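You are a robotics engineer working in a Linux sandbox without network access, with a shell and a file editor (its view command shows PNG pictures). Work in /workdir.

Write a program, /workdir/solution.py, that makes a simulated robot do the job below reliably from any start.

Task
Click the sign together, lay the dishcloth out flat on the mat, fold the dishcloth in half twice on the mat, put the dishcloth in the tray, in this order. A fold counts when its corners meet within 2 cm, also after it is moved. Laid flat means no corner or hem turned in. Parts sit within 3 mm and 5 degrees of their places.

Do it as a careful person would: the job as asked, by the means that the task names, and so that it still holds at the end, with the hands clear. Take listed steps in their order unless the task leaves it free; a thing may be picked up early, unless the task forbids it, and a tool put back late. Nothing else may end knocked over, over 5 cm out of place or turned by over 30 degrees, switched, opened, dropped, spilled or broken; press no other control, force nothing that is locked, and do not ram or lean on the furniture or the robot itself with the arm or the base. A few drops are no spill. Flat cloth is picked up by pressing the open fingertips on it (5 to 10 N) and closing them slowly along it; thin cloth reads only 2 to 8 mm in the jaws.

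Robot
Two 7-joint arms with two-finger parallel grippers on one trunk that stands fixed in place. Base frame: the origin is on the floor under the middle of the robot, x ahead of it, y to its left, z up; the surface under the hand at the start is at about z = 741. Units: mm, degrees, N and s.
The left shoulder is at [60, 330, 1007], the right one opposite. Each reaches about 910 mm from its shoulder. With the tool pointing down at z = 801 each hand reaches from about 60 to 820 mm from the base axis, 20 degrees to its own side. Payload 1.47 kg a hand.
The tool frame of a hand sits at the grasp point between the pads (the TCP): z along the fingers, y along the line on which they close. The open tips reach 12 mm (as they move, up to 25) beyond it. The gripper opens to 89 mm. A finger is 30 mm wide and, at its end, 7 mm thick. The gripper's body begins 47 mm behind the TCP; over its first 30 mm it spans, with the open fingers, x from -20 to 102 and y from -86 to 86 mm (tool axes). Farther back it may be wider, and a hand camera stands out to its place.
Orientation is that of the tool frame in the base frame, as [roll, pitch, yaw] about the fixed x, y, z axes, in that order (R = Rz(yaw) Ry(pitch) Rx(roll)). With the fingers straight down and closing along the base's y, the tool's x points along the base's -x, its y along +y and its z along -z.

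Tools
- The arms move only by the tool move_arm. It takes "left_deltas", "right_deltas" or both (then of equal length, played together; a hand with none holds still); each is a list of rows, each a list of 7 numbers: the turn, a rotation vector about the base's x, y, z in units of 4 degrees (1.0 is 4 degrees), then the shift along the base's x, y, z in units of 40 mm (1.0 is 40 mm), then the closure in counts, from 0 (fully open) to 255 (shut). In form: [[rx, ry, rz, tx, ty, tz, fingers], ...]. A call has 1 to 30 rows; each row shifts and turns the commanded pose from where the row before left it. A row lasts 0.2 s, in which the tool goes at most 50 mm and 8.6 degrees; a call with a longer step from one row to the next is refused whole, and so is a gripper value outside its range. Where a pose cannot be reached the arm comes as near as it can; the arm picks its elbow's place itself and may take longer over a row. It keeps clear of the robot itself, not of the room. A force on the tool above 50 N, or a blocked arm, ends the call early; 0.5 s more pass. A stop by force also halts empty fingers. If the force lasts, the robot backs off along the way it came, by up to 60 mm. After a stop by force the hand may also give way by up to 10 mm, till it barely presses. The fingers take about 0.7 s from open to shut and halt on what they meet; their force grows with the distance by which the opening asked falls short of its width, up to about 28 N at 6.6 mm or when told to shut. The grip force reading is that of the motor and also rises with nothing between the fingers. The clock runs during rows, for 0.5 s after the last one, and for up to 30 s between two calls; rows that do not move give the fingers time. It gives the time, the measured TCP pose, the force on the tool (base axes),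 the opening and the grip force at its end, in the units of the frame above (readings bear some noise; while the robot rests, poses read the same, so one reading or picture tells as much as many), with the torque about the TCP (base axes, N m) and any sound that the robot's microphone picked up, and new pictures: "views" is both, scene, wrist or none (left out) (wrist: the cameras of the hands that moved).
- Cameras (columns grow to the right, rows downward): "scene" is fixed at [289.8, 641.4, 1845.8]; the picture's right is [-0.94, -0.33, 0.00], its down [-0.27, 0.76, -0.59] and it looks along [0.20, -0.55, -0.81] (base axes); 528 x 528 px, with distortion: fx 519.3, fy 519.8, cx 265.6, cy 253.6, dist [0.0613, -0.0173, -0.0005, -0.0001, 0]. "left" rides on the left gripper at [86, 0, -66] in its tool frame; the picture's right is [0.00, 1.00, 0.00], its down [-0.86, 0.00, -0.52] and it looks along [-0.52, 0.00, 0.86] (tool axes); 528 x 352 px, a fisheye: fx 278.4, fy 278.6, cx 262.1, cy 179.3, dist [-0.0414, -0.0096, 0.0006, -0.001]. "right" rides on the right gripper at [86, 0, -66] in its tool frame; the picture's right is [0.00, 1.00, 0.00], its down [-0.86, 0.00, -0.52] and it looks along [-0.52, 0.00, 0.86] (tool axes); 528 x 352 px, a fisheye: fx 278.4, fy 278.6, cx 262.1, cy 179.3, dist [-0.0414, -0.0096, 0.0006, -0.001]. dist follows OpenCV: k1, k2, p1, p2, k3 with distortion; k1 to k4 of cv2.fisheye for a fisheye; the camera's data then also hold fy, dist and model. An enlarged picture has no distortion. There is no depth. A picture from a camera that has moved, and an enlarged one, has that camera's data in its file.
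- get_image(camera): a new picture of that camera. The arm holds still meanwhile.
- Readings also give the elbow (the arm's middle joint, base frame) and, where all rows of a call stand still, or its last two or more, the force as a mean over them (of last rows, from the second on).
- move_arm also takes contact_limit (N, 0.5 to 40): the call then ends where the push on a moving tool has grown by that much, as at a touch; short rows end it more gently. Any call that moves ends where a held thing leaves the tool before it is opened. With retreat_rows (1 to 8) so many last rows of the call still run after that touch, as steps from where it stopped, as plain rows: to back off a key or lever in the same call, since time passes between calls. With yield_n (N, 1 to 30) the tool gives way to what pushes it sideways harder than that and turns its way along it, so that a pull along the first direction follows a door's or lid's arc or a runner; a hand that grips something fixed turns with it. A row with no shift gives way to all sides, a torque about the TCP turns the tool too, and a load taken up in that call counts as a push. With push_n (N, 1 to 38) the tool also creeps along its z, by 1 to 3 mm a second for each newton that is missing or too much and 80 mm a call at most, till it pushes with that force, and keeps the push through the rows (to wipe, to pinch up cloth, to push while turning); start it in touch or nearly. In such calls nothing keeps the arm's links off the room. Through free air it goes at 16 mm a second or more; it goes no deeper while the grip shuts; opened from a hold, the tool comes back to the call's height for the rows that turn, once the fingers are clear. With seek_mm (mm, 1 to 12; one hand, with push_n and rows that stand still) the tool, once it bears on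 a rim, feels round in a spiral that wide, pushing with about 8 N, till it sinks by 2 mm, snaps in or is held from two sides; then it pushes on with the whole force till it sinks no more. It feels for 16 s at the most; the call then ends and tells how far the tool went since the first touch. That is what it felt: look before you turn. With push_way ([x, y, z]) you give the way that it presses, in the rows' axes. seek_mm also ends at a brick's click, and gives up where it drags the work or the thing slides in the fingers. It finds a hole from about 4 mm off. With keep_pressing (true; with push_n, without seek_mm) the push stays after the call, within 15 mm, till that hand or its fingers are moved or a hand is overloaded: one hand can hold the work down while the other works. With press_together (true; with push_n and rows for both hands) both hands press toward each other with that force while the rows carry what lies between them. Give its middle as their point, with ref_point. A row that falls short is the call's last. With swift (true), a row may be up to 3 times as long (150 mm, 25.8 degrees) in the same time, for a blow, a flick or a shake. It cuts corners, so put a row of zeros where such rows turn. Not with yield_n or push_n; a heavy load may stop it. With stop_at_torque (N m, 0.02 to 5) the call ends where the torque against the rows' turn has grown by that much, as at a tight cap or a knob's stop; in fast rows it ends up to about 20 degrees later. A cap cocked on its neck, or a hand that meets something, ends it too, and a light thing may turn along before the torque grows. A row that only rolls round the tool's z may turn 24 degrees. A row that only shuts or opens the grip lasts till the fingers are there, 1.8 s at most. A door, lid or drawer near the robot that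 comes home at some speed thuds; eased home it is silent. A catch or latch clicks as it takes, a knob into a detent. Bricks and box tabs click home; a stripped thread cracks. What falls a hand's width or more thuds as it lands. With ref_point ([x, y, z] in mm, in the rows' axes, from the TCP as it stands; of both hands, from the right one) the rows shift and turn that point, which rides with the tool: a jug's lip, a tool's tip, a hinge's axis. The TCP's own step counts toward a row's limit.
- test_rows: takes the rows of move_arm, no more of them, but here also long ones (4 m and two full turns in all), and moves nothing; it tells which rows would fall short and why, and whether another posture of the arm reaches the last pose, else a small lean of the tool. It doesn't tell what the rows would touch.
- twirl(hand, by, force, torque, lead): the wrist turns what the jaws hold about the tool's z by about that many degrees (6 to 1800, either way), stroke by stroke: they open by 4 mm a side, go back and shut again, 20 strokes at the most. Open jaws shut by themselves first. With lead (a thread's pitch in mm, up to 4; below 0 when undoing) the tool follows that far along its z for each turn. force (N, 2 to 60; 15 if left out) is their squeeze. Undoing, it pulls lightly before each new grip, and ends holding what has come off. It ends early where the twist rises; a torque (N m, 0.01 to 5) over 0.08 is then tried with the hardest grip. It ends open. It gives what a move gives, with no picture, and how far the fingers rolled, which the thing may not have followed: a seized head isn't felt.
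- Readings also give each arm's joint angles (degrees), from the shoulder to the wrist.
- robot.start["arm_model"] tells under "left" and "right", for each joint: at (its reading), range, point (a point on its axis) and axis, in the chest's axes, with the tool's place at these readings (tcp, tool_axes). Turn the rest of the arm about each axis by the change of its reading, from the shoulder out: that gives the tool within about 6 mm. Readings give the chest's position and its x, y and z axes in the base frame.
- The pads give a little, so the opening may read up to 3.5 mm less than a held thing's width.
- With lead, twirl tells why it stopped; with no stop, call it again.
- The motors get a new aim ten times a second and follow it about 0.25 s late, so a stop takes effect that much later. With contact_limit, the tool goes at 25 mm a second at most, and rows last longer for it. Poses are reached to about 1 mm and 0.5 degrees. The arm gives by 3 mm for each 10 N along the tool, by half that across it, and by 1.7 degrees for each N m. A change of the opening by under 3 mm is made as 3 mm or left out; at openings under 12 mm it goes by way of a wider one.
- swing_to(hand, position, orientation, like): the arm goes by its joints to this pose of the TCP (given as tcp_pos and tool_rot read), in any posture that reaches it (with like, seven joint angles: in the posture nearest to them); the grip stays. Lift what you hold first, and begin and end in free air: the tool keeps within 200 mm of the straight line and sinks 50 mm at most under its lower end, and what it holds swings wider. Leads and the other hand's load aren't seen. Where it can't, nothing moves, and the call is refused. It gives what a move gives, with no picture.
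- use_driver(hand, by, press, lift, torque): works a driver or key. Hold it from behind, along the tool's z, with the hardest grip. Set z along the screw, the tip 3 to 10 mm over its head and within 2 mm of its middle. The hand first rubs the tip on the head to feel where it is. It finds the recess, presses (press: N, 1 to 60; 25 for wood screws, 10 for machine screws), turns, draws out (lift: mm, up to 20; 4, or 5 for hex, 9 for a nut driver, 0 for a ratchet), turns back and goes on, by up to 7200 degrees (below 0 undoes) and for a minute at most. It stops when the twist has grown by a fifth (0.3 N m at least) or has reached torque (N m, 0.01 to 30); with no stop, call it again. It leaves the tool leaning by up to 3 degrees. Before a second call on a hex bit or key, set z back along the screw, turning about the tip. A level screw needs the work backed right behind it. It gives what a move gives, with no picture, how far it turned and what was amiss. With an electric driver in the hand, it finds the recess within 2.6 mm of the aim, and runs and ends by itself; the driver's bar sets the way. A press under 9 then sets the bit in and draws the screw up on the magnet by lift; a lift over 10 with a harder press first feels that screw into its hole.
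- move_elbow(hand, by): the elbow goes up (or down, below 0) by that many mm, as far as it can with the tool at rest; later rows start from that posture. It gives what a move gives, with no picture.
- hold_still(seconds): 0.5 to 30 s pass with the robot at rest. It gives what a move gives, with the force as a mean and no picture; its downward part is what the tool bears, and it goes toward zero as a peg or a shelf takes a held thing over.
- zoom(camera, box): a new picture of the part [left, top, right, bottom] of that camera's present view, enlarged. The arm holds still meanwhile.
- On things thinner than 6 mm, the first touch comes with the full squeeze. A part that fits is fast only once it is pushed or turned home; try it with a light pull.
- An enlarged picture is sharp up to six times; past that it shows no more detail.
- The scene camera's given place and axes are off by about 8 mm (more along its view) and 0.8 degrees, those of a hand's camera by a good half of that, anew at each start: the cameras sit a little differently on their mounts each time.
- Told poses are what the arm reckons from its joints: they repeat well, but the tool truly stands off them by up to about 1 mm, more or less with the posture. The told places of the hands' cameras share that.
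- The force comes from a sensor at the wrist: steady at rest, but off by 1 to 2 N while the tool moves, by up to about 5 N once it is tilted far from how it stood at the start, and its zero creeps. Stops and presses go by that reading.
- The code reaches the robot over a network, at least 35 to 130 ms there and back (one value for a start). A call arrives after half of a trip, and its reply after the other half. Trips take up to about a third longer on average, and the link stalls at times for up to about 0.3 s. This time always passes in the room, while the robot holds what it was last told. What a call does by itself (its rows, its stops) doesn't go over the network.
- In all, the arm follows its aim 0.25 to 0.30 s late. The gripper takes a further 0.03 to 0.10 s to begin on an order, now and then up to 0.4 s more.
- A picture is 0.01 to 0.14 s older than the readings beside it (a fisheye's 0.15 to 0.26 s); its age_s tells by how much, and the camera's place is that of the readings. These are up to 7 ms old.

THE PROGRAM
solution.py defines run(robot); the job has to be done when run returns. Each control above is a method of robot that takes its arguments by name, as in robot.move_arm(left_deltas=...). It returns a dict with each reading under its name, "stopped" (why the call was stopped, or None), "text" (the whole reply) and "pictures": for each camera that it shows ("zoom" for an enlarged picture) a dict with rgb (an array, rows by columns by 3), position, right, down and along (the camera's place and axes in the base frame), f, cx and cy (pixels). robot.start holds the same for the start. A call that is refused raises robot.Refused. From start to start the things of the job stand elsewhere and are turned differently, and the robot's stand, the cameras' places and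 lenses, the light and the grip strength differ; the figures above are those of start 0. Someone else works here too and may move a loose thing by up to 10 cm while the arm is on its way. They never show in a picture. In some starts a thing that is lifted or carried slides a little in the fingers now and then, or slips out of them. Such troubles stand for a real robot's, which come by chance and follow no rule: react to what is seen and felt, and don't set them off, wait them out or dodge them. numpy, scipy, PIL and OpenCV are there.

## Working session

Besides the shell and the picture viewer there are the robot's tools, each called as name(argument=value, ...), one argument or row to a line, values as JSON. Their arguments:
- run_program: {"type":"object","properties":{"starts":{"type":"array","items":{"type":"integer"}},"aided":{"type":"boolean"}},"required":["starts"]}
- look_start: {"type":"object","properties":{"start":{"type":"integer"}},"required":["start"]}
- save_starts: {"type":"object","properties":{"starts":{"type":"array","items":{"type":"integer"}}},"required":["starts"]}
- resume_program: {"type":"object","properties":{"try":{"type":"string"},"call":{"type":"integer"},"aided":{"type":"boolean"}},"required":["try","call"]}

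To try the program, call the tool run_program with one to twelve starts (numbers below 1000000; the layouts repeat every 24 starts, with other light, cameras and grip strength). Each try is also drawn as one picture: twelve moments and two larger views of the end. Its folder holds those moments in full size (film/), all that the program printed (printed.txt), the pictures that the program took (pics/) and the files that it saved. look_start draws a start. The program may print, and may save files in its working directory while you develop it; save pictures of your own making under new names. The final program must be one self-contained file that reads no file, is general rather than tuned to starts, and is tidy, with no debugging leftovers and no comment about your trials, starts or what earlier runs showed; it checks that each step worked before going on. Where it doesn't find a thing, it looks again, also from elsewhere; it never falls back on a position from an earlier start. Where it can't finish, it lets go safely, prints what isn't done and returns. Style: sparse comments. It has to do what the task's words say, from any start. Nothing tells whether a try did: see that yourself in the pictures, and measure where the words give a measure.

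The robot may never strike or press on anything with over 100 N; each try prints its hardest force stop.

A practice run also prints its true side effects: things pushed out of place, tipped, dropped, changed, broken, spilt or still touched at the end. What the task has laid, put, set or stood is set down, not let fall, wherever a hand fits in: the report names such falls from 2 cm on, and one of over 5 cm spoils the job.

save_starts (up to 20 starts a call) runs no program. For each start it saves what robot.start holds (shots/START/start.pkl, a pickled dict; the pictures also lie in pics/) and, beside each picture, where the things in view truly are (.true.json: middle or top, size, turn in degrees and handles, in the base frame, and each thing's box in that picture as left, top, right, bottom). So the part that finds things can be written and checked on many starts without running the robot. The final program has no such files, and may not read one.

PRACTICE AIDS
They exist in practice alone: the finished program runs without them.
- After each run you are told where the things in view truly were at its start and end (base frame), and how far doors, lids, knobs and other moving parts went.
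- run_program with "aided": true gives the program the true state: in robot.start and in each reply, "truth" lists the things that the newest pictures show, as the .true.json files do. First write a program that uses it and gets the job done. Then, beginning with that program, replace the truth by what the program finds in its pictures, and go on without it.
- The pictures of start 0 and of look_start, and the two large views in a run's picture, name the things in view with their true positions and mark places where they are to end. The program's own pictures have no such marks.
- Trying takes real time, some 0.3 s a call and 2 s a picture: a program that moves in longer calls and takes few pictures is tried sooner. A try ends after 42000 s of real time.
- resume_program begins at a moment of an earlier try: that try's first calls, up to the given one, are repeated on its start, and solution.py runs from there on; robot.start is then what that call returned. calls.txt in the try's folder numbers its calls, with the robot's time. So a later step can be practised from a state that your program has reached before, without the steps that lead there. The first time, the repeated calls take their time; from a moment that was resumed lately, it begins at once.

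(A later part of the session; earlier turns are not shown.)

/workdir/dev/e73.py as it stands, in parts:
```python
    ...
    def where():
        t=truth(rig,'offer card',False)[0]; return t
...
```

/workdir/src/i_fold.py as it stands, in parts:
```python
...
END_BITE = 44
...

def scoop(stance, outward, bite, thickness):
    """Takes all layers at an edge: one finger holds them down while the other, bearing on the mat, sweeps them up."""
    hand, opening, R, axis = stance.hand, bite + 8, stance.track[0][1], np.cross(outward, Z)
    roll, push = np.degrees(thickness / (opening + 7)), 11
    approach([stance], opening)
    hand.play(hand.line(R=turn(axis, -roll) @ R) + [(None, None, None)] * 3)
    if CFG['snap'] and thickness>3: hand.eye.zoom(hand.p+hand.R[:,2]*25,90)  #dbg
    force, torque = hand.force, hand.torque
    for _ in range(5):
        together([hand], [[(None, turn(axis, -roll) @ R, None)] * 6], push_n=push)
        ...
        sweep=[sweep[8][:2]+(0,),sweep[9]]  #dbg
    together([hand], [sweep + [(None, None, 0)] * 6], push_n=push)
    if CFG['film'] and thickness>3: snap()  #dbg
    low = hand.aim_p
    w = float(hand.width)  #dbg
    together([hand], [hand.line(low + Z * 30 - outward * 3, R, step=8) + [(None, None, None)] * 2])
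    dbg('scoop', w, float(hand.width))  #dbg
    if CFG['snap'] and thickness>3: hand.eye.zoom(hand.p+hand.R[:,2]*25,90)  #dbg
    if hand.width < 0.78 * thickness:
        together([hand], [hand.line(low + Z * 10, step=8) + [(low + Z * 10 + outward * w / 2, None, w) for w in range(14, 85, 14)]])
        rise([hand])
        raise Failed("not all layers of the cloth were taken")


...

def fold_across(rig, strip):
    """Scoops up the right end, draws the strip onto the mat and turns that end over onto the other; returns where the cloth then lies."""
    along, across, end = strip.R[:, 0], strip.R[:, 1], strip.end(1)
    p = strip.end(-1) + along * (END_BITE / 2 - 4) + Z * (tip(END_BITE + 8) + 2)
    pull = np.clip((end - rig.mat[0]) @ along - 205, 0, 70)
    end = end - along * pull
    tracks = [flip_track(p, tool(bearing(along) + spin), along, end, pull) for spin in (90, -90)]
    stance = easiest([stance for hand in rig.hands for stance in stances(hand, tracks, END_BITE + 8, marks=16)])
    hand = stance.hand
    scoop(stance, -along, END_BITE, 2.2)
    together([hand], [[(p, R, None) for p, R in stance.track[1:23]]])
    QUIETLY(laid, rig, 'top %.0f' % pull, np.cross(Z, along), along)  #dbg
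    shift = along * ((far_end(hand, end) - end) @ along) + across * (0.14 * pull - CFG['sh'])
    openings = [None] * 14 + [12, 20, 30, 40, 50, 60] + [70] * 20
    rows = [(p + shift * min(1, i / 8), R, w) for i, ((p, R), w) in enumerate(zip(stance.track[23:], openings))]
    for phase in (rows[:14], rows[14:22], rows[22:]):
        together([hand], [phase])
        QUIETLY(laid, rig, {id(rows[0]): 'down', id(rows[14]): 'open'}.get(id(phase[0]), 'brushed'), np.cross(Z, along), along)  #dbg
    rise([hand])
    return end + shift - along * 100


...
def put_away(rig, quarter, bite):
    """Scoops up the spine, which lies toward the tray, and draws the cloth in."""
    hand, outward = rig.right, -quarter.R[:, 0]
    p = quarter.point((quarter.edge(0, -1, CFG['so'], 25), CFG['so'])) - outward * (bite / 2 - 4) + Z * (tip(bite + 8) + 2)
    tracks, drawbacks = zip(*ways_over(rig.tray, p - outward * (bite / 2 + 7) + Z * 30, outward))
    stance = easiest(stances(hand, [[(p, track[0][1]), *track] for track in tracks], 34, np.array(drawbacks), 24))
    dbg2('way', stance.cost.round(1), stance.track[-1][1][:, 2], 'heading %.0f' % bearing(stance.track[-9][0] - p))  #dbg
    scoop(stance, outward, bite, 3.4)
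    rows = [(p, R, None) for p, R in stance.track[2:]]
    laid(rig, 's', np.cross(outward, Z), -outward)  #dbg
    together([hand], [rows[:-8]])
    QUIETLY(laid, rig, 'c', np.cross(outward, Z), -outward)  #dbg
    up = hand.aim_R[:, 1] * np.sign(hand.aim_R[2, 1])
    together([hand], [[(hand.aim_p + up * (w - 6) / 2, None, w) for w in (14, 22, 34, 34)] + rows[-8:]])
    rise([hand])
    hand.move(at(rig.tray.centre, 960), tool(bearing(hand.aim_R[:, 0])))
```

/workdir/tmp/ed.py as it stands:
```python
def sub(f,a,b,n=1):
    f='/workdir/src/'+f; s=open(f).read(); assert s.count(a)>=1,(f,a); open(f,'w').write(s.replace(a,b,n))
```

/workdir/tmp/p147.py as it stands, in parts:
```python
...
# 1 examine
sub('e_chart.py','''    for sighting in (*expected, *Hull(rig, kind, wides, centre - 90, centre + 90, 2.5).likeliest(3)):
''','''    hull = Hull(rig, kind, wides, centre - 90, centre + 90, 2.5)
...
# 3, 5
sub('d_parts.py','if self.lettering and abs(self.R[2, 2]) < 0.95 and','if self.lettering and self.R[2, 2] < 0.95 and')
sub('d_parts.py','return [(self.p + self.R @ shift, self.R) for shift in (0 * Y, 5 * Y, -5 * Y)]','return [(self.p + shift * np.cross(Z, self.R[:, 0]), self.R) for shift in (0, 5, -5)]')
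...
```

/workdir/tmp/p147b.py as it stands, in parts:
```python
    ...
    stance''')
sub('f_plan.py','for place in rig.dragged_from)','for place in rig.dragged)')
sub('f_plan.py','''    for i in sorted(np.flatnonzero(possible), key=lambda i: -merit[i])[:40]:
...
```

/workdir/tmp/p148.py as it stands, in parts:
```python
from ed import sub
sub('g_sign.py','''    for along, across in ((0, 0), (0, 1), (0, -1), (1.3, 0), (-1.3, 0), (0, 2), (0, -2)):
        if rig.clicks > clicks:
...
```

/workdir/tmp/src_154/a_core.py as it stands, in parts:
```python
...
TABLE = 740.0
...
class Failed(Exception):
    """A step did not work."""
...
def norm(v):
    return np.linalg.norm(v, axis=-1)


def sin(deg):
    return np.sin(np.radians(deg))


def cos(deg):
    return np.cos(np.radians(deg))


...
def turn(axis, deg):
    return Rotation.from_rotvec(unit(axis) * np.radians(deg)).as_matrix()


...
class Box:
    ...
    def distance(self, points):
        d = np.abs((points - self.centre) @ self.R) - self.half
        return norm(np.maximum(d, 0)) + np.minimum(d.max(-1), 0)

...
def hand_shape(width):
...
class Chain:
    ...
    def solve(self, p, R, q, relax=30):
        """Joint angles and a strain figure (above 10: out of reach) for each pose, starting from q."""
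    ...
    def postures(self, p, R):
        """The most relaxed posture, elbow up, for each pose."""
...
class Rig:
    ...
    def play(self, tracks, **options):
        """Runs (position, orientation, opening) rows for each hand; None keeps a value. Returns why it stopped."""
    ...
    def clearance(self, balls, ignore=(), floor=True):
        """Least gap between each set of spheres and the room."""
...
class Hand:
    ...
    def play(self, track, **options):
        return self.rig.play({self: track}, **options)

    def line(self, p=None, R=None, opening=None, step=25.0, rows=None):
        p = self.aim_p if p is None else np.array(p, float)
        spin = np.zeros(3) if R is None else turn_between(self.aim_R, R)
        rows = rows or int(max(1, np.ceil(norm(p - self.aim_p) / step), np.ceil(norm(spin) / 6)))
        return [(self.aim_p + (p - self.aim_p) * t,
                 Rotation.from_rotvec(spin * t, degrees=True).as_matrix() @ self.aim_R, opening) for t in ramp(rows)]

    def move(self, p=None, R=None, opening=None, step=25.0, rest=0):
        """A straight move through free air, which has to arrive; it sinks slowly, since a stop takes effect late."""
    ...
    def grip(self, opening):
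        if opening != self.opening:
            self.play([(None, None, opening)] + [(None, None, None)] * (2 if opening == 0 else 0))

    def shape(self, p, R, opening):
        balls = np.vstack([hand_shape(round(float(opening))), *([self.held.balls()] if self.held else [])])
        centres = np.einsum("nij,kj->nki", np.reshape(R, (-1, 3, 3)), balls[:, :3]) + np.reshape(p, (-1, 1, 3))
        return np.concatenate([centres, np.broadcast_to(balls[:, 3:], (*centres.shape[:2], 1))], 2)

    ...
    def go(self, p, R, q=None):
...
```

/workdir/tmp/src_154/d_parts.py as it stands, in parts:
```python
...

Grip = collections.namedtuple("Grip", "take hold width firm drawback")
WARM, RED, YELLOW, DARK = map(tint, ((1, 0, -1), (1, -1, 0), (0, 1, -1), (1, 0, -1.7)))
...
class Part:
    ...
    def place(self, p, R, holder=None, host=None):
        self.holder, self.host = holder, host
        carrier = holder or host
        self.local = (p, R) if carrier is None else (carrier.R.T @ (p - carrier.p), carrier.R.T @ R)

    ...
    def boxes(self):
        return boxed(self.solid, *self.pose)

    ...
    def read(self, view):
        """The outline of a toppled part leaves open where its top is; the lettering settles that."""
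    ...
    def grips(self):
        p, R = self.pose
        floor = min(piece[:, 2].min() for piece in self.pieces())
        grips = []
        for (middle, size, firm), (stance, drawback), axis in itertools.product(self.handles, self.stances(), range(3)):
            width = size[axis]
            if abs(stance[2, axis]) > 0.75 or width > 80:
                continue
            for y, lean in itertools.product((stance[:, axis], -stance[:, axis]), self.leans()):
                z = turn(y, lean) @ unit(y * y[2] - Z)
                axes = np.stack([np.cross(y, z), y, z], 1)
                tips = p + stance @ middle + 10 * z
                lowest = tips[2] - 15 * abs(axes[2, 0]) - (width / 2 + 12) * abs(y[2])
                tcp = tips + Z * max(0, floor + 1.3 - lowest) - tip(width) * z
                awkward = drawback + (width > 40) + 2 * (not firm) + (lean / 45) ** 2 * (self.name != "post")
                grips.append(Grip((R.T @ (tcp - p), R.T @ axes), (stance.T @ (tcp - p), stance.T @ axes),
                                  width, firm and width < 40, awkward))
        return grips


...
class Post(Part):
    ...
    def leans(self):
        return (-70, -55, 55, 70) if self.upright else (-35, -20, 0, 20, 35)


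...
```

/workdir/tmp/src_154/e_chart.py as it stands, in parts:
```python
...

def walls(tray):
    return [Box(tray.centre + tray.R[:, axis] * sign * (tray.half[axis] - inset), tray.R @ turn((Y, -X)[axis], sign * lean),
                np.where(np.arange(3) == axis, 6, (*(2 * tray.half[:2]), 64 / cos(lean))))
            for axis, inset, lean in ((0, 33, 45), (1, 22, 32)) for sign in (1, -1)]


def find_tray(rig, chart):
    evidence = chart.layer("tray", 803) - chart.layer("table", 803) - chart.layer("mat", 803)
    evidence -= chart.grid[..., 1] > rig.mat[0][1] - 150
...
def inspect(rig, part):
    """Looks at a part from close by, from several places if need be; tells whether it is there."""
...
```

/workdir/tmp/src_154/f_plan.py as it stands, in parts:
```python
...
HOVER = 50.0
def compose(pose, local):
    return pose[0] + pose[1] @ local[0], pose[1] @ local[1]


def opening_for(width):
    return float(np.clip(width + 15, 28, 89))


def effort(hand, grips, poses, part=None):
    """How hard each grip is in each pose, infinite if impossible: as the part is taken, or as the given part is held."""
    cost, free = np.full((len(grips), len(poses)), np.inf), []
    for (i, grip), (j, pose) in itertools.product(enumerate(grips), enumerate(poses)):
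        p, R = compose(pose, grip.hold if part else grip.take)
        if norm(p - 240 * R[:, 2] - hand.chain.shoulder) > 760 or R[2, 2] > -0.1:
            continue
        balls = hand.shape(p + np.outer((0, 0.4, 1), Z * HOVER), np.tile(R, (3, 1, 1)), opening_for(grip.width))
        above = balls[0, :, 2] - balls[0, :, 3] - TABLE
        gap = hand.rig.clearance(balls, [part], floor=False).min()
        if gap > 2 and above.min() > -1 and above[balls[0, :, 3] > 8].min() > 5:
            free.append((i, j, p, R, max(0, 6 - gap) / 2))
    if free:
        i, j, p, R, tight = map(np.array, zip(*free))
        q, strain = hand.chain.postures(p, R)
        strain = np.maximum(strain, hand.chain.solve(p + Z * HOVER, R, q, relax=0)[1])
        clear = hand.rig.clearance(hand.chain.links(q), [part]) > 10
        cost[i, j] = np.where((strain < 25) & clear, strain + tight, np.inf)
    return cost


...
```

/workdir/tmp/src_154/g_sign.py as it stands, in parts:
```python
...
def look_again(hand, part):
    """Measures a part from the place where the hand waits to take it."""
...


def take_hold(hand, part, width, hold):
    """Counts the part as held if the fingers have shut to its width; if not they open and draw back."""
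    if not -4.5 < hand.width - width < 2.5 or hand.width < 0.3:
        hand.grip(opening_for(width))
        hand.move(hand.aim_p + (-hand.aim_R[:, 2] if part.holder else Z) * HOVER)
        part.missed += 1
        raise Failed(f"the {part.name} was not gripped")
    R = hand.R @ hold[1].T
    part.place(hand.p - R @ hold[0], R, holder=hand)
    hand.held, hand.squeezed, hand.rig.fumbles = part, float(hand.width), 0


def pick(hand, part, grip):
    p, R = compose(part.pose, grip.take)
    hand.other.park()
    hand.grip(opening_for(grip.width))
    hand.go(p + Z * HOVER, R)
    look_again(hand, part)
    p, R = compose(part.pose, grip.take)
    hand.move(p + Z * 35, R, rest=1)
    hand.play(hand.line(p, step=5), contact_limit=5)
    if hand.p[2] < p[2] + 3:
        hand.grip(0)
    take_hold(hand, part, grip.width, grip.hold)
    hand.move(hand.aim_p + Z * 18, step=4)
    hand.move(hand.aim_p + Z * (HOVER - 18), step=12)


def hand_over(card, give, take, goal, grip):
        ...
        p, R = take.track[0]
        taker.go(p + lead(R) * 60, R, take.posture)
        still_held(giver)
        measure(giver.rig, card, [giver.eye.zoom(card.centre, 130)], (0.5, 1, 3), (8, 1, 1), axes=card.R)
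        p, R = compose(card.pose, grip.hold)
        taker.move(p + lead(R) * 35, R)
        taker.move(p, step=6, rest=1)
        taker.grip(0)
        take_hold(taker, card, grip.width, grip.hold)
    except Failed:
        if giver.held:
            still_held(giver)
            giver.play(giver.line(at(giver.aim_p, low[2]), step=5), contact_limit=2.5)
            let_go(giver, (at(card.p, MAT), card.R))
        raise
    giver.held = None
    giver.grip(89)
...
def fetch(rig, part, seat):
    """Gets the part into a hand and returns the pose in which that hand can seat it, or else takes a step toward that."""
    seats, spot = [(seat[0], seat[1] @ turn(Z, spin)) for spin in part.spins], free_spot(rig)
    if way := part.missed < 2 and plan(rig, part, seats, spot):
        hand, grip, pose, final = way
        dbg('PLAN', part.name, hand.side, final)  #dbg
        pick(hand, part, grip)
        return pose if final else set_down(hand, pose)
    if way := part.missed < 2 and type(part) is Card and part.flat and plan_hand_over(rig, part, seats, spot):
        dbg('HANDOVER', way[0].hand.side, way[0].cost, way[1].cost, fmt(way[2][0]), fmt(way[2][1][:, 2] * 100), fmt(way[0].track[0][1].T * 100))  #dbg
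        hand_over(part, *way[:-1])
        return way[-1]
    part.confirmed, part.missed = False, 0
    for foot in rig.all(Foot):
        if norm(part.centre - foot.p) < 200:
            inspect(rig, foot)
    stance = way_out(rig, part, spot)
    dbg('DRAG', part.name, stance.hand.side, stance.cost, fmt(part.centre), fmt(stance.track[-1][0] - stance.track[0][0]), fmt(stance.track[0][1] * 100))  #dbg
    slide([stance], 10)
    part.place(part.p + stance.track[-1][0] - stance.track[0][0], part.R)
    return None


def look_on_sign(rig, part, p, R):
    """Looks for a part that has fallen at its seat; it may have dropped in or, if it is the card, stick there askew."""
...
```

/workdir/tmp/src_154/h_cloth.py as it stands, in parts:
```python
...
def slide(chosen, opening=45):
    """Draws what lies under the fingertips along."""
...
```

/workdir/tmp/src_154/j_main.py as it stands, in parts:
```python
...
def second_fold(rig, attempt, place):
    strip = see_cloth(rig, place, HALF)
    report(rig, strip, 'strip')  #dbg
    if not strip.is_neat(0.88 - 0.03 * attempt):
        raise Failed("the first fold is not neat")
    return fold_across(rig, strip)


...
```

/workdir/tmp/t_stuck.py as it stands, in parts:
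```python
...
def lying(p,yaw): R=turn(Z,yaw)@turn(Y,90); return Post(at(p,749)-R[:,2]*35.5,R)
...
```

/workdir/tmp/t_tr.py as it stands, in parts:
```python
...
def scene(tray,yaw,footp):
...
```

```bash
cd /workdir && cat src/h_cloth.py; cat fin.sh mk.sh dev/e70.py; cat tmp/t_tr.py
```

```text
# ---------------------------------------------------------------- seeing the cloth

OPEN, HALF, QUARTER = (400, 282), (400, 141), (200, 141)
CORNERS = np.array([(-1, -1), (1, -1), (1, 1), (-1, 1)])


class Cloth:
    """The cloth's outline as a rectangle of the given size; x runs along it, to the left or away from the robot."""

    def __init__(self, chart, size):
        fabric, ground = chart.layer("cloth", MAT + 1), sum(chart.layer(shade, MAT + 1) for shade in ("mat", "table", "tray"))
        ground = np.minimum(ground, 1)
        mask = largest(grown(grown(grown(fabric > 0.5, 3), -8), 5))
        self.size, self.area = np.array(size, float), mask.sum() * CELL ** 2
        self.match, self.p, self.yaw = chart.slab(np.float32(mask) - ground, size, range(-44, 136, 4))
        fall = np.dstack(np.gradient(cv2.GaussianBlur(np.float32(mask), (0, 0), 1.5)))
        rim = mask & ~grown(mask, -CELL) & grown(ground > 0.5, 8)
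        self.rim = (chart.grid[rim] - unit(fall[rim] + 1e-9) * CELL / 2 - self.p[:2]) @ self.R[:2, :2]
        self.corners = np.array([self.point(self.corner(signs)) for signs in CORNERS])

    R = property(lambda self: turn(Z, self.yaw))
    widths = property(lambda self: norm(self.corners[[0, 1]] - self.corners[[3, 2]]))

    @property
    def warp(self):
        """How far the worst corner lies from that of a true rectangle."""
        ideal, seen = (CORNERS * self.size / 2) @ (1, 1j), (self.corners - self.corners.mean(0)) @ (1, 1j, 0)
        return np.abs(seen - ideal * np.exp(1j * np.angle(np.vdot(ideal, seen)))).max()

    def is_neat(self, match=0.88):
        return self.match > match and 0.9 < self.area / self.size.prod() < 1.15

    def point(self, local):
        return at(self.p + self.R[:, :2] @ local, MAT)

    def edge(self, axis, sign, place, reach=40):
        """Where the outline crosses this axis on this side, at a place along the other axis."""
        across, along = self.rim[:, axis], self.rim[:, 1 - axis]
        near = ((np.abs(across - sign * self.size[axis] / 2) < 25) & (np.abs(along - place) < reach)
                & (np.abs(along) < self.size[1 - axis] / 2 - 14))
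        if near.sum() < 8:
            return sign * self.size[axis] / 2
        return least_squares(lambda v: v[0] + v[1] * (along[near] - place) - across[near],
                             (np.median(across[near]), 0), loss="soft_l1").x[0]

    def end(self, sign):
        """The middle of one end of the folded cloth, reckoned from the crease."""
        across = self.edge(1, 1, sign * (self.size[0] / 2 - 35)) - 70
        return self.point((self.edge(0, sign, across, 25), across))

    def corner(self, signs):
        return np.array([self.edge(axis, signs[axis], signs[1 - axis] * self.size[1 - axis] / 2, 90) for axis in (0, 1)])


def look_down(hand, place):
    """A list with a wide picture of this place from above; it is empty if the hand cannot get there."""
    spots = hand.eye.vantages(place, (0, hand.outward(place)), (31, 40, 50), (400,), 12)
    hand.grip(89)
    for spot in sorted(spots, key=lambda spot: spot[3] + 10 * spot[1][2, 2] + 4 * abs(spot[1][1, 0]))[:2]:
        with contextlib.suppress(Failed):
            hand.go(*spot[:3])
            return [hand.eye.wide()]
    return []


def bare_chart(rig, views, rightmost=-np.inf):
    if not views:
        raise Failed("no camera can be brought over the cloth")
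    chart = Chart(views, np.maximum(rig.low - 12, (-np.inf, rightmost)), rig.high)
    mask_known(rig, chart)
    return chart


def see_cloth(rig, centre, size):
    """Measures the cloth in a picture by each hand."""
    views = []
    for hand in rig.hands:
        hand.other.park()
        views += look_down(hand, centre + Y * hand.sign * size[0] / 5)
    return Cloth(bare_chart(rig, views), size)


# ---------------------------------------------------------------- laying the cloth out

Stance = collections.namedtuple("Stance", "cost hand track posture bodies")


def lead(R):
    """The way back from a touch: straight up, or along the tool if that leans far."""
    return np.where(R[..., 2:, 2] < -0.9, Z, -R[..., 2])


def stances(hand, tracks, opening, drawbacks=0, marks=7, ignore=(), least=4):
    """Those tracks of poses that the arm can follow, the easiest first."""
    marks = np.linspace(0, len(tracks[0]) - 1, marks).astype(int)
    p, R = (np.array([[track[i][k] for track in tracks] for i in marks]) for k in (0, 1))
    first, worst = hand.chain.postures(p[0] + lead(R[0]) * 60, R[0])
    q, bodies = first, []
    for pose in zip(p, R):
        q, strain = hand.chain.solve(*pose, q, relax=6)
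        worst = np.maximum(worst, strain)
        bodies.append(hand.body(q, opening))
    bodies = np.stack(bodies, 1)
    gap = hand.rig.clearance(np.concatenate([hand.body(first, opening)[:, None], bodies], 1), ignore, floor=False).min(1)
    cost = worst + np.maximum(0, 25 - gap) / 3 + drawbacks
    return [Stance(cost[i], hand, tracks[i], first[i], bodies[i]) for i in cost.argsort() if worst[i] < 15 and gap[i] > least]


def easiest(choices):
    if not choices:
        raise Failed("the hand cannot reach the cloth")
    return min(choices, key=lambda stance: stance.cost)


def best_pair(lefts, rights, apart=45):
    """The easiest two stances in which the arms keep apart."""
    for pair in sorted(itertools.product(lefts, rights), key=lambda pair: pair[0].cost + pair[1].cost)[:1500]:
        a, b = (stance.bodies[:, stance.bodies[0, :, 3] > 10] for stance in pair)
        if (norm(a[:, :, None, :3] - b[:, None, :, :3]) - a[:, :, None, 3] - b[:, None, :, 3]).min() > apart:
            return pair
    raise Failed("the hands cannot reach the cloth")


def together(hands, tracks, **options):
    """Plays the tracks to their ends; cloth that merely brushes past open fingers is no reason to stop."""
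    rig = hands[0].rig
    while tracks[0]:
        stopped = rig.play(dict(zip(hands, tracks)), **options)
        if stopped and ("left the tool" not in stopped or all(track[0][2] is None and hand.opening == 0
                                                              for hand, track in zip(hands, tracks))):
            raise Failed(stopped)
        tracks = [track[max(1, rig.rows_played - 2 * bool(stopped)):] for track in tracks]


def approach(chosen, opening):
    """Brings the hands to just above the beginnings of their tracks."""
    hands = [stance.hand for stance in chosen]
    order = sorted(chosen, key=lambda stance: stance.hand.sign * stance.track[0][0][1])
    order[0].hand.other.park()
    for stance in order:
        p, R = stance.track[0]
        stance.hand.grip(opening)
        stance.hand.go(p + lead(R) * 60, R, stance.posture)
    together(hands, [[(stance.track[0][0] + lead(stance.track[0][1]) * back, None, None) for back in (40, 22, 10, 5, 5)] for stance in chosen])
    return hands


def rise(hands, way=Z):
    together(hands, [[(hand.aim_p + way * back, None, None) for back in (8, 20, 40, 65, 90)] for hand in hands])


def pressings(hand, way, places):
    """Stances for pressing on one of these places of the cloth (along, across, drawback) as it goes its way."""
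    tracks, drawbacks = [], []
    for (along, across, drawback), spin, tilt in itertools.product(places, range(0, 360, 45), (0, 22)):
        tips = [at(pose, MAT) + turn(Z, pose[2]) @ (along, across, 0) for pose in way]
        tools = [tool(pose[2] + spin, tilt) for pose in way]
        if min(p[0] for p in tips) > hand.rig.low[0] + 36:
            tracks.append([(p - R[:, 2] * tip(45) + Z * 15 * sin(tilt), R) for p, R in zip(tips, tools)])
            drawbacks.append(drawback + tilt / 3)
    return stances(hand, tracks, 45, np.array(drawbacks)) if tracks else []


def slide(chosen, opening=45):
    """Draws what lies under the fingertips along."""
    hands = approach(chosen, opening)
    press = dict(push_n=6, push_way=[0, 0, -1])
    together(hands, [[(None, None, None)] * 5 for _ in hands], **press)
    together(hands, [[(at(p, stance.hand.aim_p[2]), R, None) for p, R in stance.track] for stance in chosen], **press)
    rise(hands, lead(hands[0].aim_R))


def uncover(rig):
    """Draws the cloth back from the parts, as far as it can hang over the table's edge without sliding off."""
    if rig.uncovered:
        return
    cloth = see_cloth(rig, rig.mat[0] + Y * 350, OPEN)
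    report(rig, cloth, 'cover')  #dbg
    far = (cloth.corners[1] + cloth.corners[2]) / 2
    pull = min(85, far[0] - rig.low[0] - 250)
    if pull > 20 and abs(cloth.yaw) < 40:
        way = np.linspace(at(cloth.p, cloth.yaw), at(cloth.p - X * pull, cloth.yaw), 8)
        choices = []
        for hand in rig.hands:
            sides = hand.sign * np.array([105, 75, 45])
            alongs = (rig.low[0] + 42 + pull - cloth.p[0] + sides * sin(cloth.yaw)) / cos(cloth.yaw)
            choices.append(pressings(hand, way, list(zip(alongs, sides, (0, 2, 5)))))
        slide(best_pair(*choices))
    rig.uncovered = True
    for part in rig.parts:
        part.confirmed &= norm(part.p - far) > 220


def way_round(cloth, centre, yaw):
    """Poses (x, y, yaw) that swing the cloth round its far corner, which first draws back from what stands behind."""
    corner = np.array([200, -141, 0])
    start, end = cloth.p + cloth.R @ corner, centre + turn(Z, yaw) @ corner
    way = []
    for t in np.linspace(0, 1, 2 + int((7 * abs(yaw - cloth.yaw) + norm(end - start)) / 18)):
        shares = (min(1, 2.5 * t), t * t, 0) if start[0] > end[0] else (min(1, 2.5 * t), t, 0)
        now = cloth.yaw + (yaw - cloth.yaw) * t
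        way.append(at(start + (end - start) * shares - turn(Z, now) @ corner, now))
    return way


def swing_round(rig, cloth, centre, yaw):
    way = way_round(cloth, centre, yaw)
    pair = best_pair(pressings(rig.left, way, [(160, -105, 0), (125, -105, 3), (160, -60, 3), (165, -10, 6)]),
                     pressings(rig.right, way, [(along, -105, along / 15 + 11) for along in range(-135, 70, 20)]))
    dbg('slide', [(float(s.cost.round(1)), fmt((s.track[0][0] - cloth.p) @ cloth.R)) for s in pair])  #dbg
    slide(pair)


def draw_corners(rig, cloth, pairs, shifts, yaw):
    """Shifts two corners at once, each under one hand; the first pair that the hands can reach is taken."""
    R = turn(Z, yaw)[:, :2]
    begins = cloth.corners - CORNERS * 36 @ R.T
    ways = [np.linspace(at(begin, yaw), at(begin + R @ shift, yaw), 8) for begin, shift in zip(begins, shifts)]
    for pair in pairs:
        with contextlib.suppress(Failed):
            chosen = best_pair(*(pressings(hand, ways[i], [(0, 0, 0)]) for hand, i in zip(rig.hands, pair)))
            dbg('draw', pair, fmt(shifts), [float(s.cost.round(1)) for s in chosen])  #dbg
            break
    else:
        raise Failed("the hands cannot reach the cloth's corners")
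    slide(chosen)


def square_up(rig, cloth, centre, yaw):
    """Draws the two corners of one long edge to their places, which pulls the rest straight."""
    misses = CORNERS * OPEN / 2 - ((cloth.corners - centre) @ turn(Z, yaw))[:, :2]
    pairs = sorted(((1, 0), (2, 3)), key=lambda pair: -sum(norm(misses[i]) + misses[i, 1] * CORNERS[i, 1] for i in pair))
    draw_corners(rig, cloth, pairs, misses + CORNERS * (2, 0), yaw)


def widen(rig, cloth):
    """Pulls the narrower end taut, which draws a pleat out."""
    pairs = ((0, 3), (3, 0)) if cloth.widths[0] < cloth.widths[1] else ((1, 2), (2, 1))
    draw_corners(rig, cloth, pairs, CORNERS * (0, (OPEN[1] - cloth.widths.min()) / 2 + 10), cloth.yaw)


def lay_out(rig, place):
    centre, yaw = rig.mat
    hem = centre + np.linspace((-141, -200, 10), (141, -200, 10), 9)
    goal = centre + Y * np.clip(35 - rig.tray.distance(hem).min(), 0, 14)
    for step, warp in enumerate((6, 6, 6, 6, 7, 7, 8, 10, 12)):
        cloth = see_cloth(rig, place, OPEN)
        report(rig, cloth, 'open')  #dbg
        on_mat = (np.abs((cloth.corners - centre) @ turn(Z, yaw))[:, :2] < (160, 226)).all()
        if on_mat and cloth.warp < warp:
            return cloth
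        if norm(cloth.p - goal) > 45 or abs(cloth.yaw - yaw - 90) > 12:
            swing_round(rig, cloth, goal, yaw + 90)
        elif step % 2 == 0 and cloth.widths.min() < 270:
            widen(rig, cloth)
        else:
            square_up(rig, cloth, goal, yaw + 90)
        place = centre
    raise Hopeless("the cloth could not be laid out on the mat")
#!/bin/bash
# final build: src without dbg lines, CFG inlined
cd /workdir; python3 - <<'P'
import glob,re
s=''.join(open(f).read() for f in sorted(glob.glob('src/[a-z]_*.py')))
s=''.join(l for l in s.splitlines(True) if not l.rstrip().endswith('#dbg'))
CFG=eval(re.search(r"CFG=(dict\(.*\))",open('src/dbg.py').read())[1])
s=re.sub(r"CFG\['(\w+)'\]",lambda m:repr(CFG[m[1]]),s)
open('solution.py','w').write(s)
P
python3 -m pyflakes solution.py 2>/dev/null; grep -nE "dbg|CFG|report\(" solution.py
#!/bin/bash
cd /workdir; cat src/[a-z]_*.py src/dbg.py dev/$1.py > solution.py

exec(open('/workdir/tmp/t_mc.py').read().split("if __name__=='__main__':\n  for k")[0])
def scene(tray,yaw,footp):
    rig=load(73); rig.fixtures['leaflet'].reverse(); foot=rig.parts[0]; d=np.array(footp)-foot.p; foot.place(np.array(footp,float),foot.R)
    for b in rig.fixtures['leaflet']: b.centre=b.centre+d
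    rig.mat=(rig.mat[0]+d,rig.mat[1]); rig.low=rig.low+[d[0],0]; rig.high=rig.high+[d[0],0]; rig.fixtures.pop('block',0); rig.fixtures.pop('carton',0)
    rig.tray=Box(at(tray,772),turn(Z,yaw),(412,280,64)); rig.fixtures['tray']=walls(rig.tray); return rig,foot
if __name__=='__main__':
  rig,foot=scene((510,-452),-3.5,(665,50,740))
  part=lying(np.array([642,-320,749.]),-8); rig.parts.append(part)
  grips=part.grips()
  for hand in rig.hands:
    c=effort(hand,grips,[part.pose])[:,0]
    for g,k in zip(grips,c):
        if np.isfinite(k): print(hand.side,round(k,1),g.width,round(g.drawback,1),compose(part.pose,g.take)[1].T.round(2).tolist())
  seat=compose(foot.pose,(np.array([32,0,14.]),np.eye(3))); seats=[(seat[0],seat[1]@turn(Z,s)) for s in part.spins]

  for g in grips:
    if g.width>40 and g.drawback<1.1:
        p,R=compose(part.pose,g.take); balls=rig.right.shape(p+np.outer((0,.4,1),Z*HOVER),np.tile(R,(3,1,1)),opening_for(g.width))
        print(R.T.round(2).tolist(),rig.clearance(balls,[part],floor=False).round(1),rig.right.chain.postures(p,R)[1].round(1))
  print(part.centre,part.R.round(2),[ (b.centre.round(),b.half.round()) for b in rig.fixtures['tray']])
  g=[g for g in grips if g.width>40][0]; print(compose(part.pose,g.take), len(grips), sorted({(g.width,round(g.drawback,1)) for g in grips}))
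```

```bash
cd /workdir/tmp && cat > p1.py <<'E'
from ed import sub
sub('d_parts.py','''Grip = collections.namedtuple("Grip", "take hold width firm drawback")''','''Grip = collections.namedtuple("Grip", "take hold width firm drawback back", defaults=[Z])''')
sub('d_parts.py','''                awkward = drawback + (width > 40) + 2 * (not firm) + (lean / 45) ** 2 * (self.name != "post")
                grips.append(Grip((R.T @ (tcp - p), R.T @ axes), (stance.T @ (tcp - p), stance.T @ axes),
                                  width, firm and width < 40, awkward))''','''                reaching_under = self.name == "post" and not self.upright and abs(lean) > 40
                awkward = drawback + (width > 40) + 2 * (not firm) + (lean / 45) ** 2 * (self.name != "post") + 12 * reaching_under
                grips.append(Grip((R.T @ (tcp - p), R.T @ axes), (stance.T @ (tcp - p), stance.T @ axes),
                                  width, firm and width < 40, awkward, -z if reaching_under else Z))''')
sub('d_parts.py','''else (-35, -20, 0, 20, 35)''','''else (-58, -45, -35, -20, 0, 20, 35, 45, 58)''')
sub('f_plan.py','''        balls = hand.shape(p + np.outer((0, 0.4, 1), Z * HOVER), np.tile(R, (3, 1, 1)), opening_for(grip.width))''','''        back = HOVER * (Z if part else grip.back)
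        balls = hand.shape(p + np.outer((0, 0.4, 1), back), np.tile(R, (3, 1, 1)), opening_for(grip.width))''')
sub('f_plan.py','''free.append((i, j, p, R, max(0, 6 - gap) / 2))''','''free.append((i, j, p, R, back, max(0, 6 - gap) / 2))''')
sub('f_plan.py','''        i, j, p, R, tight = map(np.array, zip(*free))''','''        i, j, p, R, back, tight = map(np.array, zip(*free))''')
sub('f_plan.py','''hand.chain.solve(p + Z * HOVER, R, q, relax=0)[1])
        clear''','''hand.chain.solve(p + back, R, q, relax=0)[1])
        clear''')
sub('g_sign.py','''    hand.go(p + Z * HOVER, R)
    look_again(hand, part)
    p, R = compose(part.pose, grip.take)
    hand.move(p + Z * 35, R, rest=1)
    hand.play(hand.line(p, step=5), contact_limit=5)
    if hand.p[2] < p[2] + 3:
        hand.grip(0)
    take_hold(hand, part, grip.width, grip.hold)
    hand.move(hand.aim_p + Z * 18, step=4)
    hand.move(hand.aim_p + Z * (HOVER - 18), step=12)''','''    hand.go(p + grip.back * HOVER, R)
    look_again(hand, part)
    p, R = compose(part.pose, grip.take)
    hand.move(p + grip.back * 35, R, rest=1)
    hand.play(hand.line(p, step=5), contact_limit=5)
    if (hand.p - p) @ grip.back < 3:
        hand.grip(0)
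    take_hold(hand, part, grip.width, grip.hold, grip.back)
    hand.move(hand.aim_p + grip.back * 18, step=4)
    hand.move(hand.aim_p + grip.back * (HOVER - 18), step=12)''')
sub('g_sign.py','''def take_hold(hand, part, width, hold):''','''def take_hold(hand, part, width, hold, back=Z):''')
sub('g_sign.py','''hand.move(hand.aim_p + (-hand.aim_R[:, 2] if part.holder else Z) * HOVER)''','''hand.move(hand.aim_p + back * HOVER)''')
sub('g_sign.py','''take_hold(taker, card, grip.width, grip.hold)''','''take_hold(taker, card, grip.width, grip.hold, -R[:, 2])''')
sub('g_sign.py','''    slide([stance], 10)
    part.place(part.p + stance.track[-1][0] - stance.track[0][0], part.R)
    return None''','''    slide([stance], 10)
    before = part.pose
    part.place(part.p + stance.track[-1][0] - stance.track[0][0], part.R)
    if not inspect(rig, part):
        part.place(*before)
    return None''')
# scoop window
sub('i_fold.py','''def scoop(stance, outward, bite, thickness):
    """Takes all layers at an edge: one finger holds them down while the other, bearing on the mat, sweeps them up."""''','''def scoop(stance, outward, bite, thickness, widths):
    """Takes all layers at an edge: one finger holds them down while the other, bearing on the mat, sweeps them up.

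    The grip counts if the fingers then stand between the two widths.
    """''')
sub('i_fold.py','''    if hand.width < 0.78 * thickness:''','''    if not widths[0] < hand.width < widths[1]:''')
sub('i_fold.py','''raise Failed("not all layers of the cloth were taken")''','''raise Failed("the layers of the cloth were not taken evenly")''')
sub('i_fold.py','''def fold_across(rig, strip):''','''def fold_across(rig, strip, widths):''')
sub('i_fold.py','''scoop(stance, -along, END_BITE, 2.2)''','''scoop(stance, -along, END_BITE, 2.2, widths)''')
sub('i_fold.py','''scoop(stance, outward, bite, 3.4)''','''scoop(stance, outward, bite, 3.4, (2.65, 20))''')
sub('j_main.py','''return fold_across(rig, strip)''','''return fold_across(rig, strip, (1.7, 20) if attempt else (4.55, 9))''')
E
python3 p1.py && cd .. && python3 - <<'E'
import re
s=open('src/i_fold.py').read()
lines=s.splitlines(True)
out=[l for l in lines if not ("CFG['snap']" in l or "CFG['film']" in l or 'snap=lambda' in l or 'for part in (sweep[:3]' in l or 'sweep=[sweep[8]' in l)]
open('src/i_fold.py','w').write(''.join(out))
E
cat tmp/t_mc.py | head -50; cd tmp; time python3 t_tr.py | head -30
```

```text
exec(open('/workdir/tmp/t_drop.py').read().split("if __name__=='__main__':\n  rng")[0])
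names=[73,75,76,77,78,79,82,83,85,86,87,89,90,91,94,95,72,74,80]
def truths(n):
    T={}
    for f in glob.glob('/workdir/shots/%d/pics/*.true.json'%(n%24)):
        j=json.load(open(f)); j=j if isinstance(j,list) else next(v for v in j.values() if isinstance(v,list))
        for t in j: T[t['name']]=t
    return T
ORD=[Post,Frame,Card,Clip]; NM={Frame:'card frame',Card:'offer card',Clip:'header clip'}
def case(k):
    rng=np.random.default_rng(k); n=rng.choice(names); rig=load(n); rig.fixtures['leaflet'].reverse(); foot=rig.parts[0]; kind=ORD[k%4]; T=truths(n)
    for K,place in ((Post,(32,0,14)),(Post,(-32,0,14)),(Frame,(0,0,74)),(Card,(0,0,91)),(Clip,(0,0,141))):
        pose=compose(foot.pose,(np.array(place,float),np.eye(3)))
        if K is kind: seat=pose
        elif ORD.index(K)<ORD.index(kind): q=K(Z,np.eye(3)); q.place(*pose,host=foot); rig.parts.append(q)
        elif NM[K] in T: rig.parts.append(true_part(T[NM[K]]))
    for _ in range(3000):
        c=foot.p+rng.normal(size=3)*(15,30,0)+X*58; yaw=rng.choice((90,-90))+rng.normal()*15; R=turn(Z,yaw)@turn(X,rng.choice((90,-90)))
        part=lying(c,yaw) if kind is Post else Card(at(c,741)-R[:,2]*30,R) if kind is Card else side(kind,at(c,750 if kind is Frame else 746),yaw)
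        g=rig.clearance(np.pad(np.vstack([b.lattice() for b in part.boxes()]),((0,0),(0,1)))[None],floor=False)[0]
        if g>0 and (part.centre-rig.fixtures['leaflet'][0].centre)@rig.fixtures['leaflet'][0].R[:,0]<0 and c[0]>foot.p[0]+15: break
    else: return case(k+1000)
    rig.parts.append(part); return n,rig,part,[(seat[0],seat[1]@turn(Z,s)) for s in part.spins],g
def story(rig,part,seats):
    out=[]
    for _ in range(6):
        spot=free_spot(rig); w=plan(rig,part,seats,spot)
        if w: return out+[w[0].side[0]+('F' if w[3] else 'S')]
        if type(part) is Card and plan_hand_over(rig,part,seats,spot): return out+['HO']
        try: s=way_out(rig,part,spot)
        except Failed: return out+['STUCK']
        d=s.track[-1][0]-s.track[0][0]; part.place(part.p+d,part.R); out.append('drag%s t%d'%(fmt(d[:2]),np.degrees(np.arccos(-s.track[0][1][2,2]))))
    return out+['LOOP']
if __name__=='__main__':
  for k in eval(sys.argv[1]):
    n,rig,part,seats,g=case(k); t=time.time(); foot=rig.parts[0]
    print(k,n,part.name,fmt((part.centre-foot.p)[:2]),'x%d'%foot.p[0],'gap',round(g),story(rig,part,seats),round(time.time()-t),flush=True)
[[0.11, 0.81, -0.57], [0.99, -0.14, 0.0], [-0.08, -0.57, -0.82]] [-8.3 -5.9 -3.3] [0.3]
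[[0.13, 0.93, -0.34], [0.99, -0.14, 0.0], [-0.05, -0.34, -0.94]] [-9.8 -9.4 -4.4] [0.2]
[[0.14, 0.99, 0.0], [0.99, -0.14, 0.0], [0.0, -0.0, -1.0]] [-11.9  -8.9  -5.5] [0.2]
[[0.13, 0.93, 0.34], [0.99, -0.14, 0.0], [0.05, 0.34, -0.94]] [-11.8 -10.   -5.5] [0.5]
[[0.11, 0.81, 0.57], [0.99, -0.14, 0.0], [0.08, 0.57, -0.82]] [-9.7 -9.4 -6.4] [0.8]
[[-0.11, -0.81, -0.57], [-0.99, 0.14, -0.0], [0.08, 0.57, -0.82]] [-9.7 -9.4 -6.4] [0.5]
[[-0.13, -0.93, -0.34], [-0.99, 0.14, -0.0], [0.05, 0.34, -0.94]] [-11.8 -10.   -5.5] [0.3]
[[-0.14, -0.99, -0.0], [-0.99, 0.14, -0.0], [0.0, -0.0, -1.0]] [-11.9  -8.9  -5.5] [0.3]
[[-0.13, -0.93, 0.34], [-0.99, 0.14, -0.0], [-0.05, -0.34, -0.94]] [-9.8 -9.4 -4.4] [0.6]
[[-0.11, -0.81, 0.57], [-0.99, 0.14, -0.0], [-0.08, -0.57, -0.82]] [-8.3 -5.9 -3.3] [0.8]
[ 642. -320.  749.] [[ 0.    0.14  0.99]
 [-0.    0.99 -0.14]
 [-1.    0.    0.  ]] [(array([ 683., -463.,  772.]), array([  3., 140.,  45.])), (array([ 337., -441.,  772.]), array([  3., 140.,  45.])), (array([ 517., -334.,  772.]), array([206.,   3.,  38.])), (array([ 503., -570.,  772.]), array([206.,   3.,  38.]))]
(array([ 642.67, -311.67,  764.53]), array([[ 0.07,  0.99, -0.12],
       [ 0.52, -0.14, -0.84],
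       [-0.85,  0.  , -0.53]])) 360 [(18, 0.0), (18, 0.6), (18, 2.0), (18, 2.4), (18, 2.6), (18, 4.4), (18, 12.0), (18, 12.6), (18, 14.0), (18, 14.4), (18, 14.6), (18, 16.4), (71, 1.0), (71, 1.6), (71, 3.4), (71, 13.0), (71, 13.6), (71, 15.4)]
real	0m0.870s
user	0m0.891s
sys	0m0.075s
```

```bash
cd /workdir/tmp && cat > t_tr2.py <<'E'
exec(open('/workdir/tmp/t_tr.py').read().split("if __name__=='__main__':\n  rig")[0])
rig,foot=scene((510,-452),-3.5,(665,50,740))
part=lying(np.array([642,-320,749.]),-8); rig.parts.append(part)
for g in part.grips():
    if g.width>40 and 12<g.drawback<13.1:
        p,R=compose(part.pose,g.take); balls=rig.right.shape(p+np.outer((0,.4,1),g.back*HOVER),np.tile(R,(3,1,1)),opening_for(g.width))
        above = balls[0, :, 2] - balls[0, :, 3] - TABLE
        print(R.T.round(2).tolist(),rig.clearance(balls,[None],floor=False).round(1),above.min().round(1),above[balls[0, :, 3] > 8].min().round(1),[h.chain.postures(p,R)[1].round(1) for h in rig.hands],[norm(p - 240 * R[:, 2] - h.chain.shoulder).round() for h in rig.hands])
E
python3 t_tr2.py
```

```text
[[0.07, 0.52, -0.85], [0.99, -0.14, 0.0], [-0.12, -0.84, -0.53]] [-6.5  2.9 27.7] -31.7 -31.7 [array([225.8]), array([0.5])] [np.float64(762.0), np.float64(659.0)]
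[[0.1, 0.7, -0.71], [0.99, -0.14, 0.0], [-0.1, -0.7, -0.71]] [-6.5  1.1 17.9] -3.6 -3.6 [array([183.5]), array([0.4])] [np.float64(773.0), np.float64(638.0)]
[[0.1, 0.7, 0.71], [0.99, -0.14, 0.0], [0.1, 0.7, -0.71]] [-11.6  -7.    7.3] 5.9 34.8 [array([464.5]), array([1.])] [np.float64(998.0), np.float64(585.0)]
[[0.07, 0.52, 0.85], [0.99, -0.14, 0.0], [0.12, 0.84, -0.53]] [-12.  -10.2   0.7] 5.0 25.7 [array([468.8]), array([1.3])] [np.float64(1028.0), np.float64(598.0)]
[[-0.07, -0.52, -0.85], [-0.99, 0.14, -0.0], [0.12, 0.84, -0.53]] [-12.  -10.2   0.7] -31.7 -31.7 [array([383.7]), array([0.7])] [np.float64(1028.0), np.float64(598.0)]
[[-0.1, -0.7, -0.71], [-0.99, 0.14, -0.0], [0.1, 0.7, -0.71]] [-11.6  -7.    7.3] -3.6 -3.6 [array([358.7]), array([0.6])] [np.float64(998.0), np.float64(585.0)]
[[-0.1, -0.7, 0.71], [-0.99, 0.14, -0.0], [-0.1, -0.7, -0.71]] [-6.5  1.1 17.9] 5.9 34.8 [array([199.4]), array([0.9])] [np.float64(773.0), np.float64(638.0)]
[[-0.07, -0.52, 0.85], [-0.99, 0.14, -0.0], [-0.12, -0.84, -0.53]] [-6.5  2.9 27.7] 5.0 25.7 [array([159.1]), array([1.])] [np.float64(762.0), np.float64(659.0)]
```

```bash
cd /workdir/tmp && cat >> t_tr2.py <<'E'
        if R[2,0]>0 and R[1,2]<0:
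            for b in rig.fixtures['tray']+part.boxes():
                d=b.distance(balls[0,:,:3])-balls[0,:,3]; i=d.argmin(); print('   ',d.min().round(1),hand_shape(86)[i].round(),balls[0,i].round())
print([(b.centre.round(),b.R.round(2).T.tolist()) for b in rig.fixtures['tray']][2])
E
python3 t_tr2.py | tail -16
```

```text
[[-0.1, -0.7, -0.71], [-0.99, 0.14, -0.0], [0.1, 0.7, -0.71]] [-11.6  -7.    7.3] -3.6 -3.6 [array([358.7]), array([0.6])] [np.float64(998.0), np.float64(585.0)]
[[-0.1, -0.7, 0.71], [-0.99, 0.14, -0.0], [-0.1, -0.7, -0.71]] [-6.5  1.1 17.9] 5.9 34.8 [array([199.4]), array([0.9])] [np.float64(773.0), np.float64(638.0)]
    -6.5 [  8. -50.  -5.   7.] [ 692. -322.  775.    7.]
    192.9 [  4.  77. -49.  10.] [ 571. -271.  803.   10.]
    4.2 [ 12. -46.  12.   4.] [ 686. -336.  766.    4.]
    219.9 [ 12. -46.  12.   4.] [ 686. -336.  766.    4.]
    8.0 [-7. 46.  8.  4.] [ 596. -308.  755.    4.]
    7.0 [ -7. -46.  12.   4.] [ 688. -323.  753.    4.]
[[-0.07, -0.52, 0.85], [-0.99, 0.14, -0.0], [-0.12, -0.84, -0.53]] [-6.5  2.9 27.7] 5.0 25.7 [array([159.1]), array([1.])] [np.float64(762.0), np.float64(659.0)]
    -6.5 [ 12. -46.  12.   4.] [ 686. -334.  768.    4.]
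    192.9 [ -4.  77. -49.  10.] [ 572. -258.  787.   10.]
    4.5 [ 12. -46.  12.   4.] [ 686. -334.  768.    4.]
    221.9 [ 12. -46.  12.   4.] [ 686. -334.  768.    4.]
    8.0 [-2. 46. 12.  4.] [ 595. -314.  756.    4.]
    7.0 [ -7. -46.  12.   4.] [ 688. -324.  752.    4.]
(array([ 517., -334.,  772.]), [[1.0, -0.06, 0.0], [0.05, 0.85, -0.53], [0.03, 0.53, 0.85]])
```

```bash
cd /workdir/tmp && cat > p2.py <<'E'
from ed import sub
sub('e_chart.py','''def walls(tray):
    return [Box(tray.centre + tray.R[:, axis] * sign * (tray.half[axis] - inset), tray.R @ turn((Y, -X)[axis], sign * lean),
                np.where(np.arange(3) == axis, 6, (*(2 * tray.half[:2]), 64 / cos(lean))))
            for axis, inset, lean in ((0, 33, 45), (1, 22, 32)) for sign in (1, -1)]''','''def walls(tray):
    """The tray's flared walls, each in three bands."""
    leans, boxes = np.array([45, 32]), []
    for axis, sign, depth in itertools.product((0, 1), (1, -1), (11, 32, 53)):
        half = tray.half[:2] - 1.5 - depth * sin(leans) / cos(leans)
        boxes.append(Box(tray.centre + Z * (32 - depth) + tray.R[:, axis] * sign * half[axis], tray.R @ turn((Y, -X)[axis], sign * leans[axis]),
                         np.where(np.arange(3) == axis, 6, (*(2 * half + 14), 22 / cos(leans[axis])))))
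    return boxes''')
E
python3 p2.py; python3 t_tr.py | head -8; grep -n "fixtures\[.tray.\]\|len(rig.fixtures" ../src/*.py lib.py t_drop.py; cat t_drop.py | head -30
```

```text
[[0.11, 0.81, -0.57], [0.99, -0.14, 0.0], [-0.08, -0.57, -0.82]] [-2.8 -6.1 -3.6] [0.3]
[[0.13, 0.93, -0.34], [0.99, -0.14, 0.0], [-0.05, -0.34, -0.94]] [-3.  -9.9 -4.7] [0.2]
[[0.14, 0.99, 0.0], [0.99, -0.14, 0.0], [0.0, -0.0, -1.0]] [-12.3  -9.3  -5.6] [0.2]
[[0.13, 0.93, 0.34], [0.99, -0.14, 0.0], [0.05, 0.34, -0.94]] [-12.2  -9.6  -5.9] [0.5]
[[0.11, 0.81, 0.57], [0.99, -0.14, 0.0], [0.08, 0.57, -0.82]] [-9.1 -9.8 -5.9] [0.8]
[[-0.11, -0.81, -0.57], [-0.99, 0.14, -0.0], [0.08, 0.57, -0.82]] [-9.1 -9.8 -5.9] [0.5]
[[-0.13, -0.93, -0.34], [-0.99, 0.14, -0.0], [0.05, 0.34, -0.94]] [-12.2  -9.6  -5.9] [0.3]
[[-0.14, -0.99, -0.0], [-0.99, 0.14, -0.0], [0.0, -0.0, -1.0]] [-12.3  -9.3  -5.6] [0.3]
../src/d_parts.py:210:    return [box for other in rig.parts if other is not part for box in other.boxes()] + rig.fixtures.get("block", []) + rig.fixtures["tray"]
../src/dbg.py:45:    t=T['show tray'][0]; rig.tray=Box(at(t['top'],772),turn(Z,t['yaw']+90),(412,280,64)); rig.fixtures['tray']=walls(rig.tray)
../src/dbg.py:113:    if len(rig.fixtures['tray'])==1: rig.tray=rig.fixtures['tray'][0]; rig.fixtures['tray']=walls(rig.tray)
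../src/e_chart.py:196:    rig.fixtures["tray"] = walls(rig.tray)
exec(open('/workdir/tmp/t_side2.py').read().split("if __name__=='__main__':\n  rig")[0])
import sys,time
def load(n):
    rig=restore(Fake(n%24),'/workdir/states/%d.pkl'%n); rig.parts=rig.all(Foot); rig.fixtures.pop('sign',0); return rig
def story(rig,part,seat):
    out=[]
    for _ in range(6):
        spot=free_spot(rig); w=plan(rig,part,seat,spot)
        if w:
            out.append(w[0].side[0]+('F' if w[3] else 'U' if w[2][1][2,2]>.8 else 'L')+'%d'%w[1].width)
            if w[3]: return out
            part.place(*w[2])
        else:
            try: s=way_out(rig,part,spot)
            except Failed: return out+['STUCK']
            d=s.track[-1][0]-s.track[0][0]; part.place(part.p+d,part.R); out.append('drag%s c%.0f'%(fmt(d[:2]),s.cost))
    return out+['LOOP']
if __name__=='__main__':
  rng=np.random.default_rng(int(sys.argv[2])); names=sorted(int(f.split('/')[-1][:-4]) for f in glob.glob('/workdir/states/*.pkl') if f.split('/')[-1][:-4].isdigit())
  for k in range(int(sys.argv[1])):
    n=rng.choice(names); rig=load(n); foot=rig.parts[0]; kind=(Post,Post,Frame,Clip)[k%4]
    while True:
        c=foot.p+rng.normal(size=3)*(60,120,0); yaw=rng.uniform(0,360)
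        part=lying(c,yaw) if kind is Post else side(kind,at(c,750 if kind is Frame else 746),yaw)
        g=rig.clearance(part.balls()[None],floor=False)[0]
        if g>-2 and rig.fixtures['leaflet'][1].distance(part.centre)<rig.fixtures['leaflet'][0].distance(part.centre)-150 and (kind is not Post or g<25): break
    seat=compose(foot.pose,(np.array({Post:(32,0,14),Frame:(0,0,74),Clip:(0,0,141)}[kind],float),np.eye(3)))
    rig.parts.append(part); t=time.time(); print(n,part.name,fmt(part.centre-foot.p),round(yaw),'gap',round(g),story(rig,part,seat),round(time.time()-t),flush=True)
```

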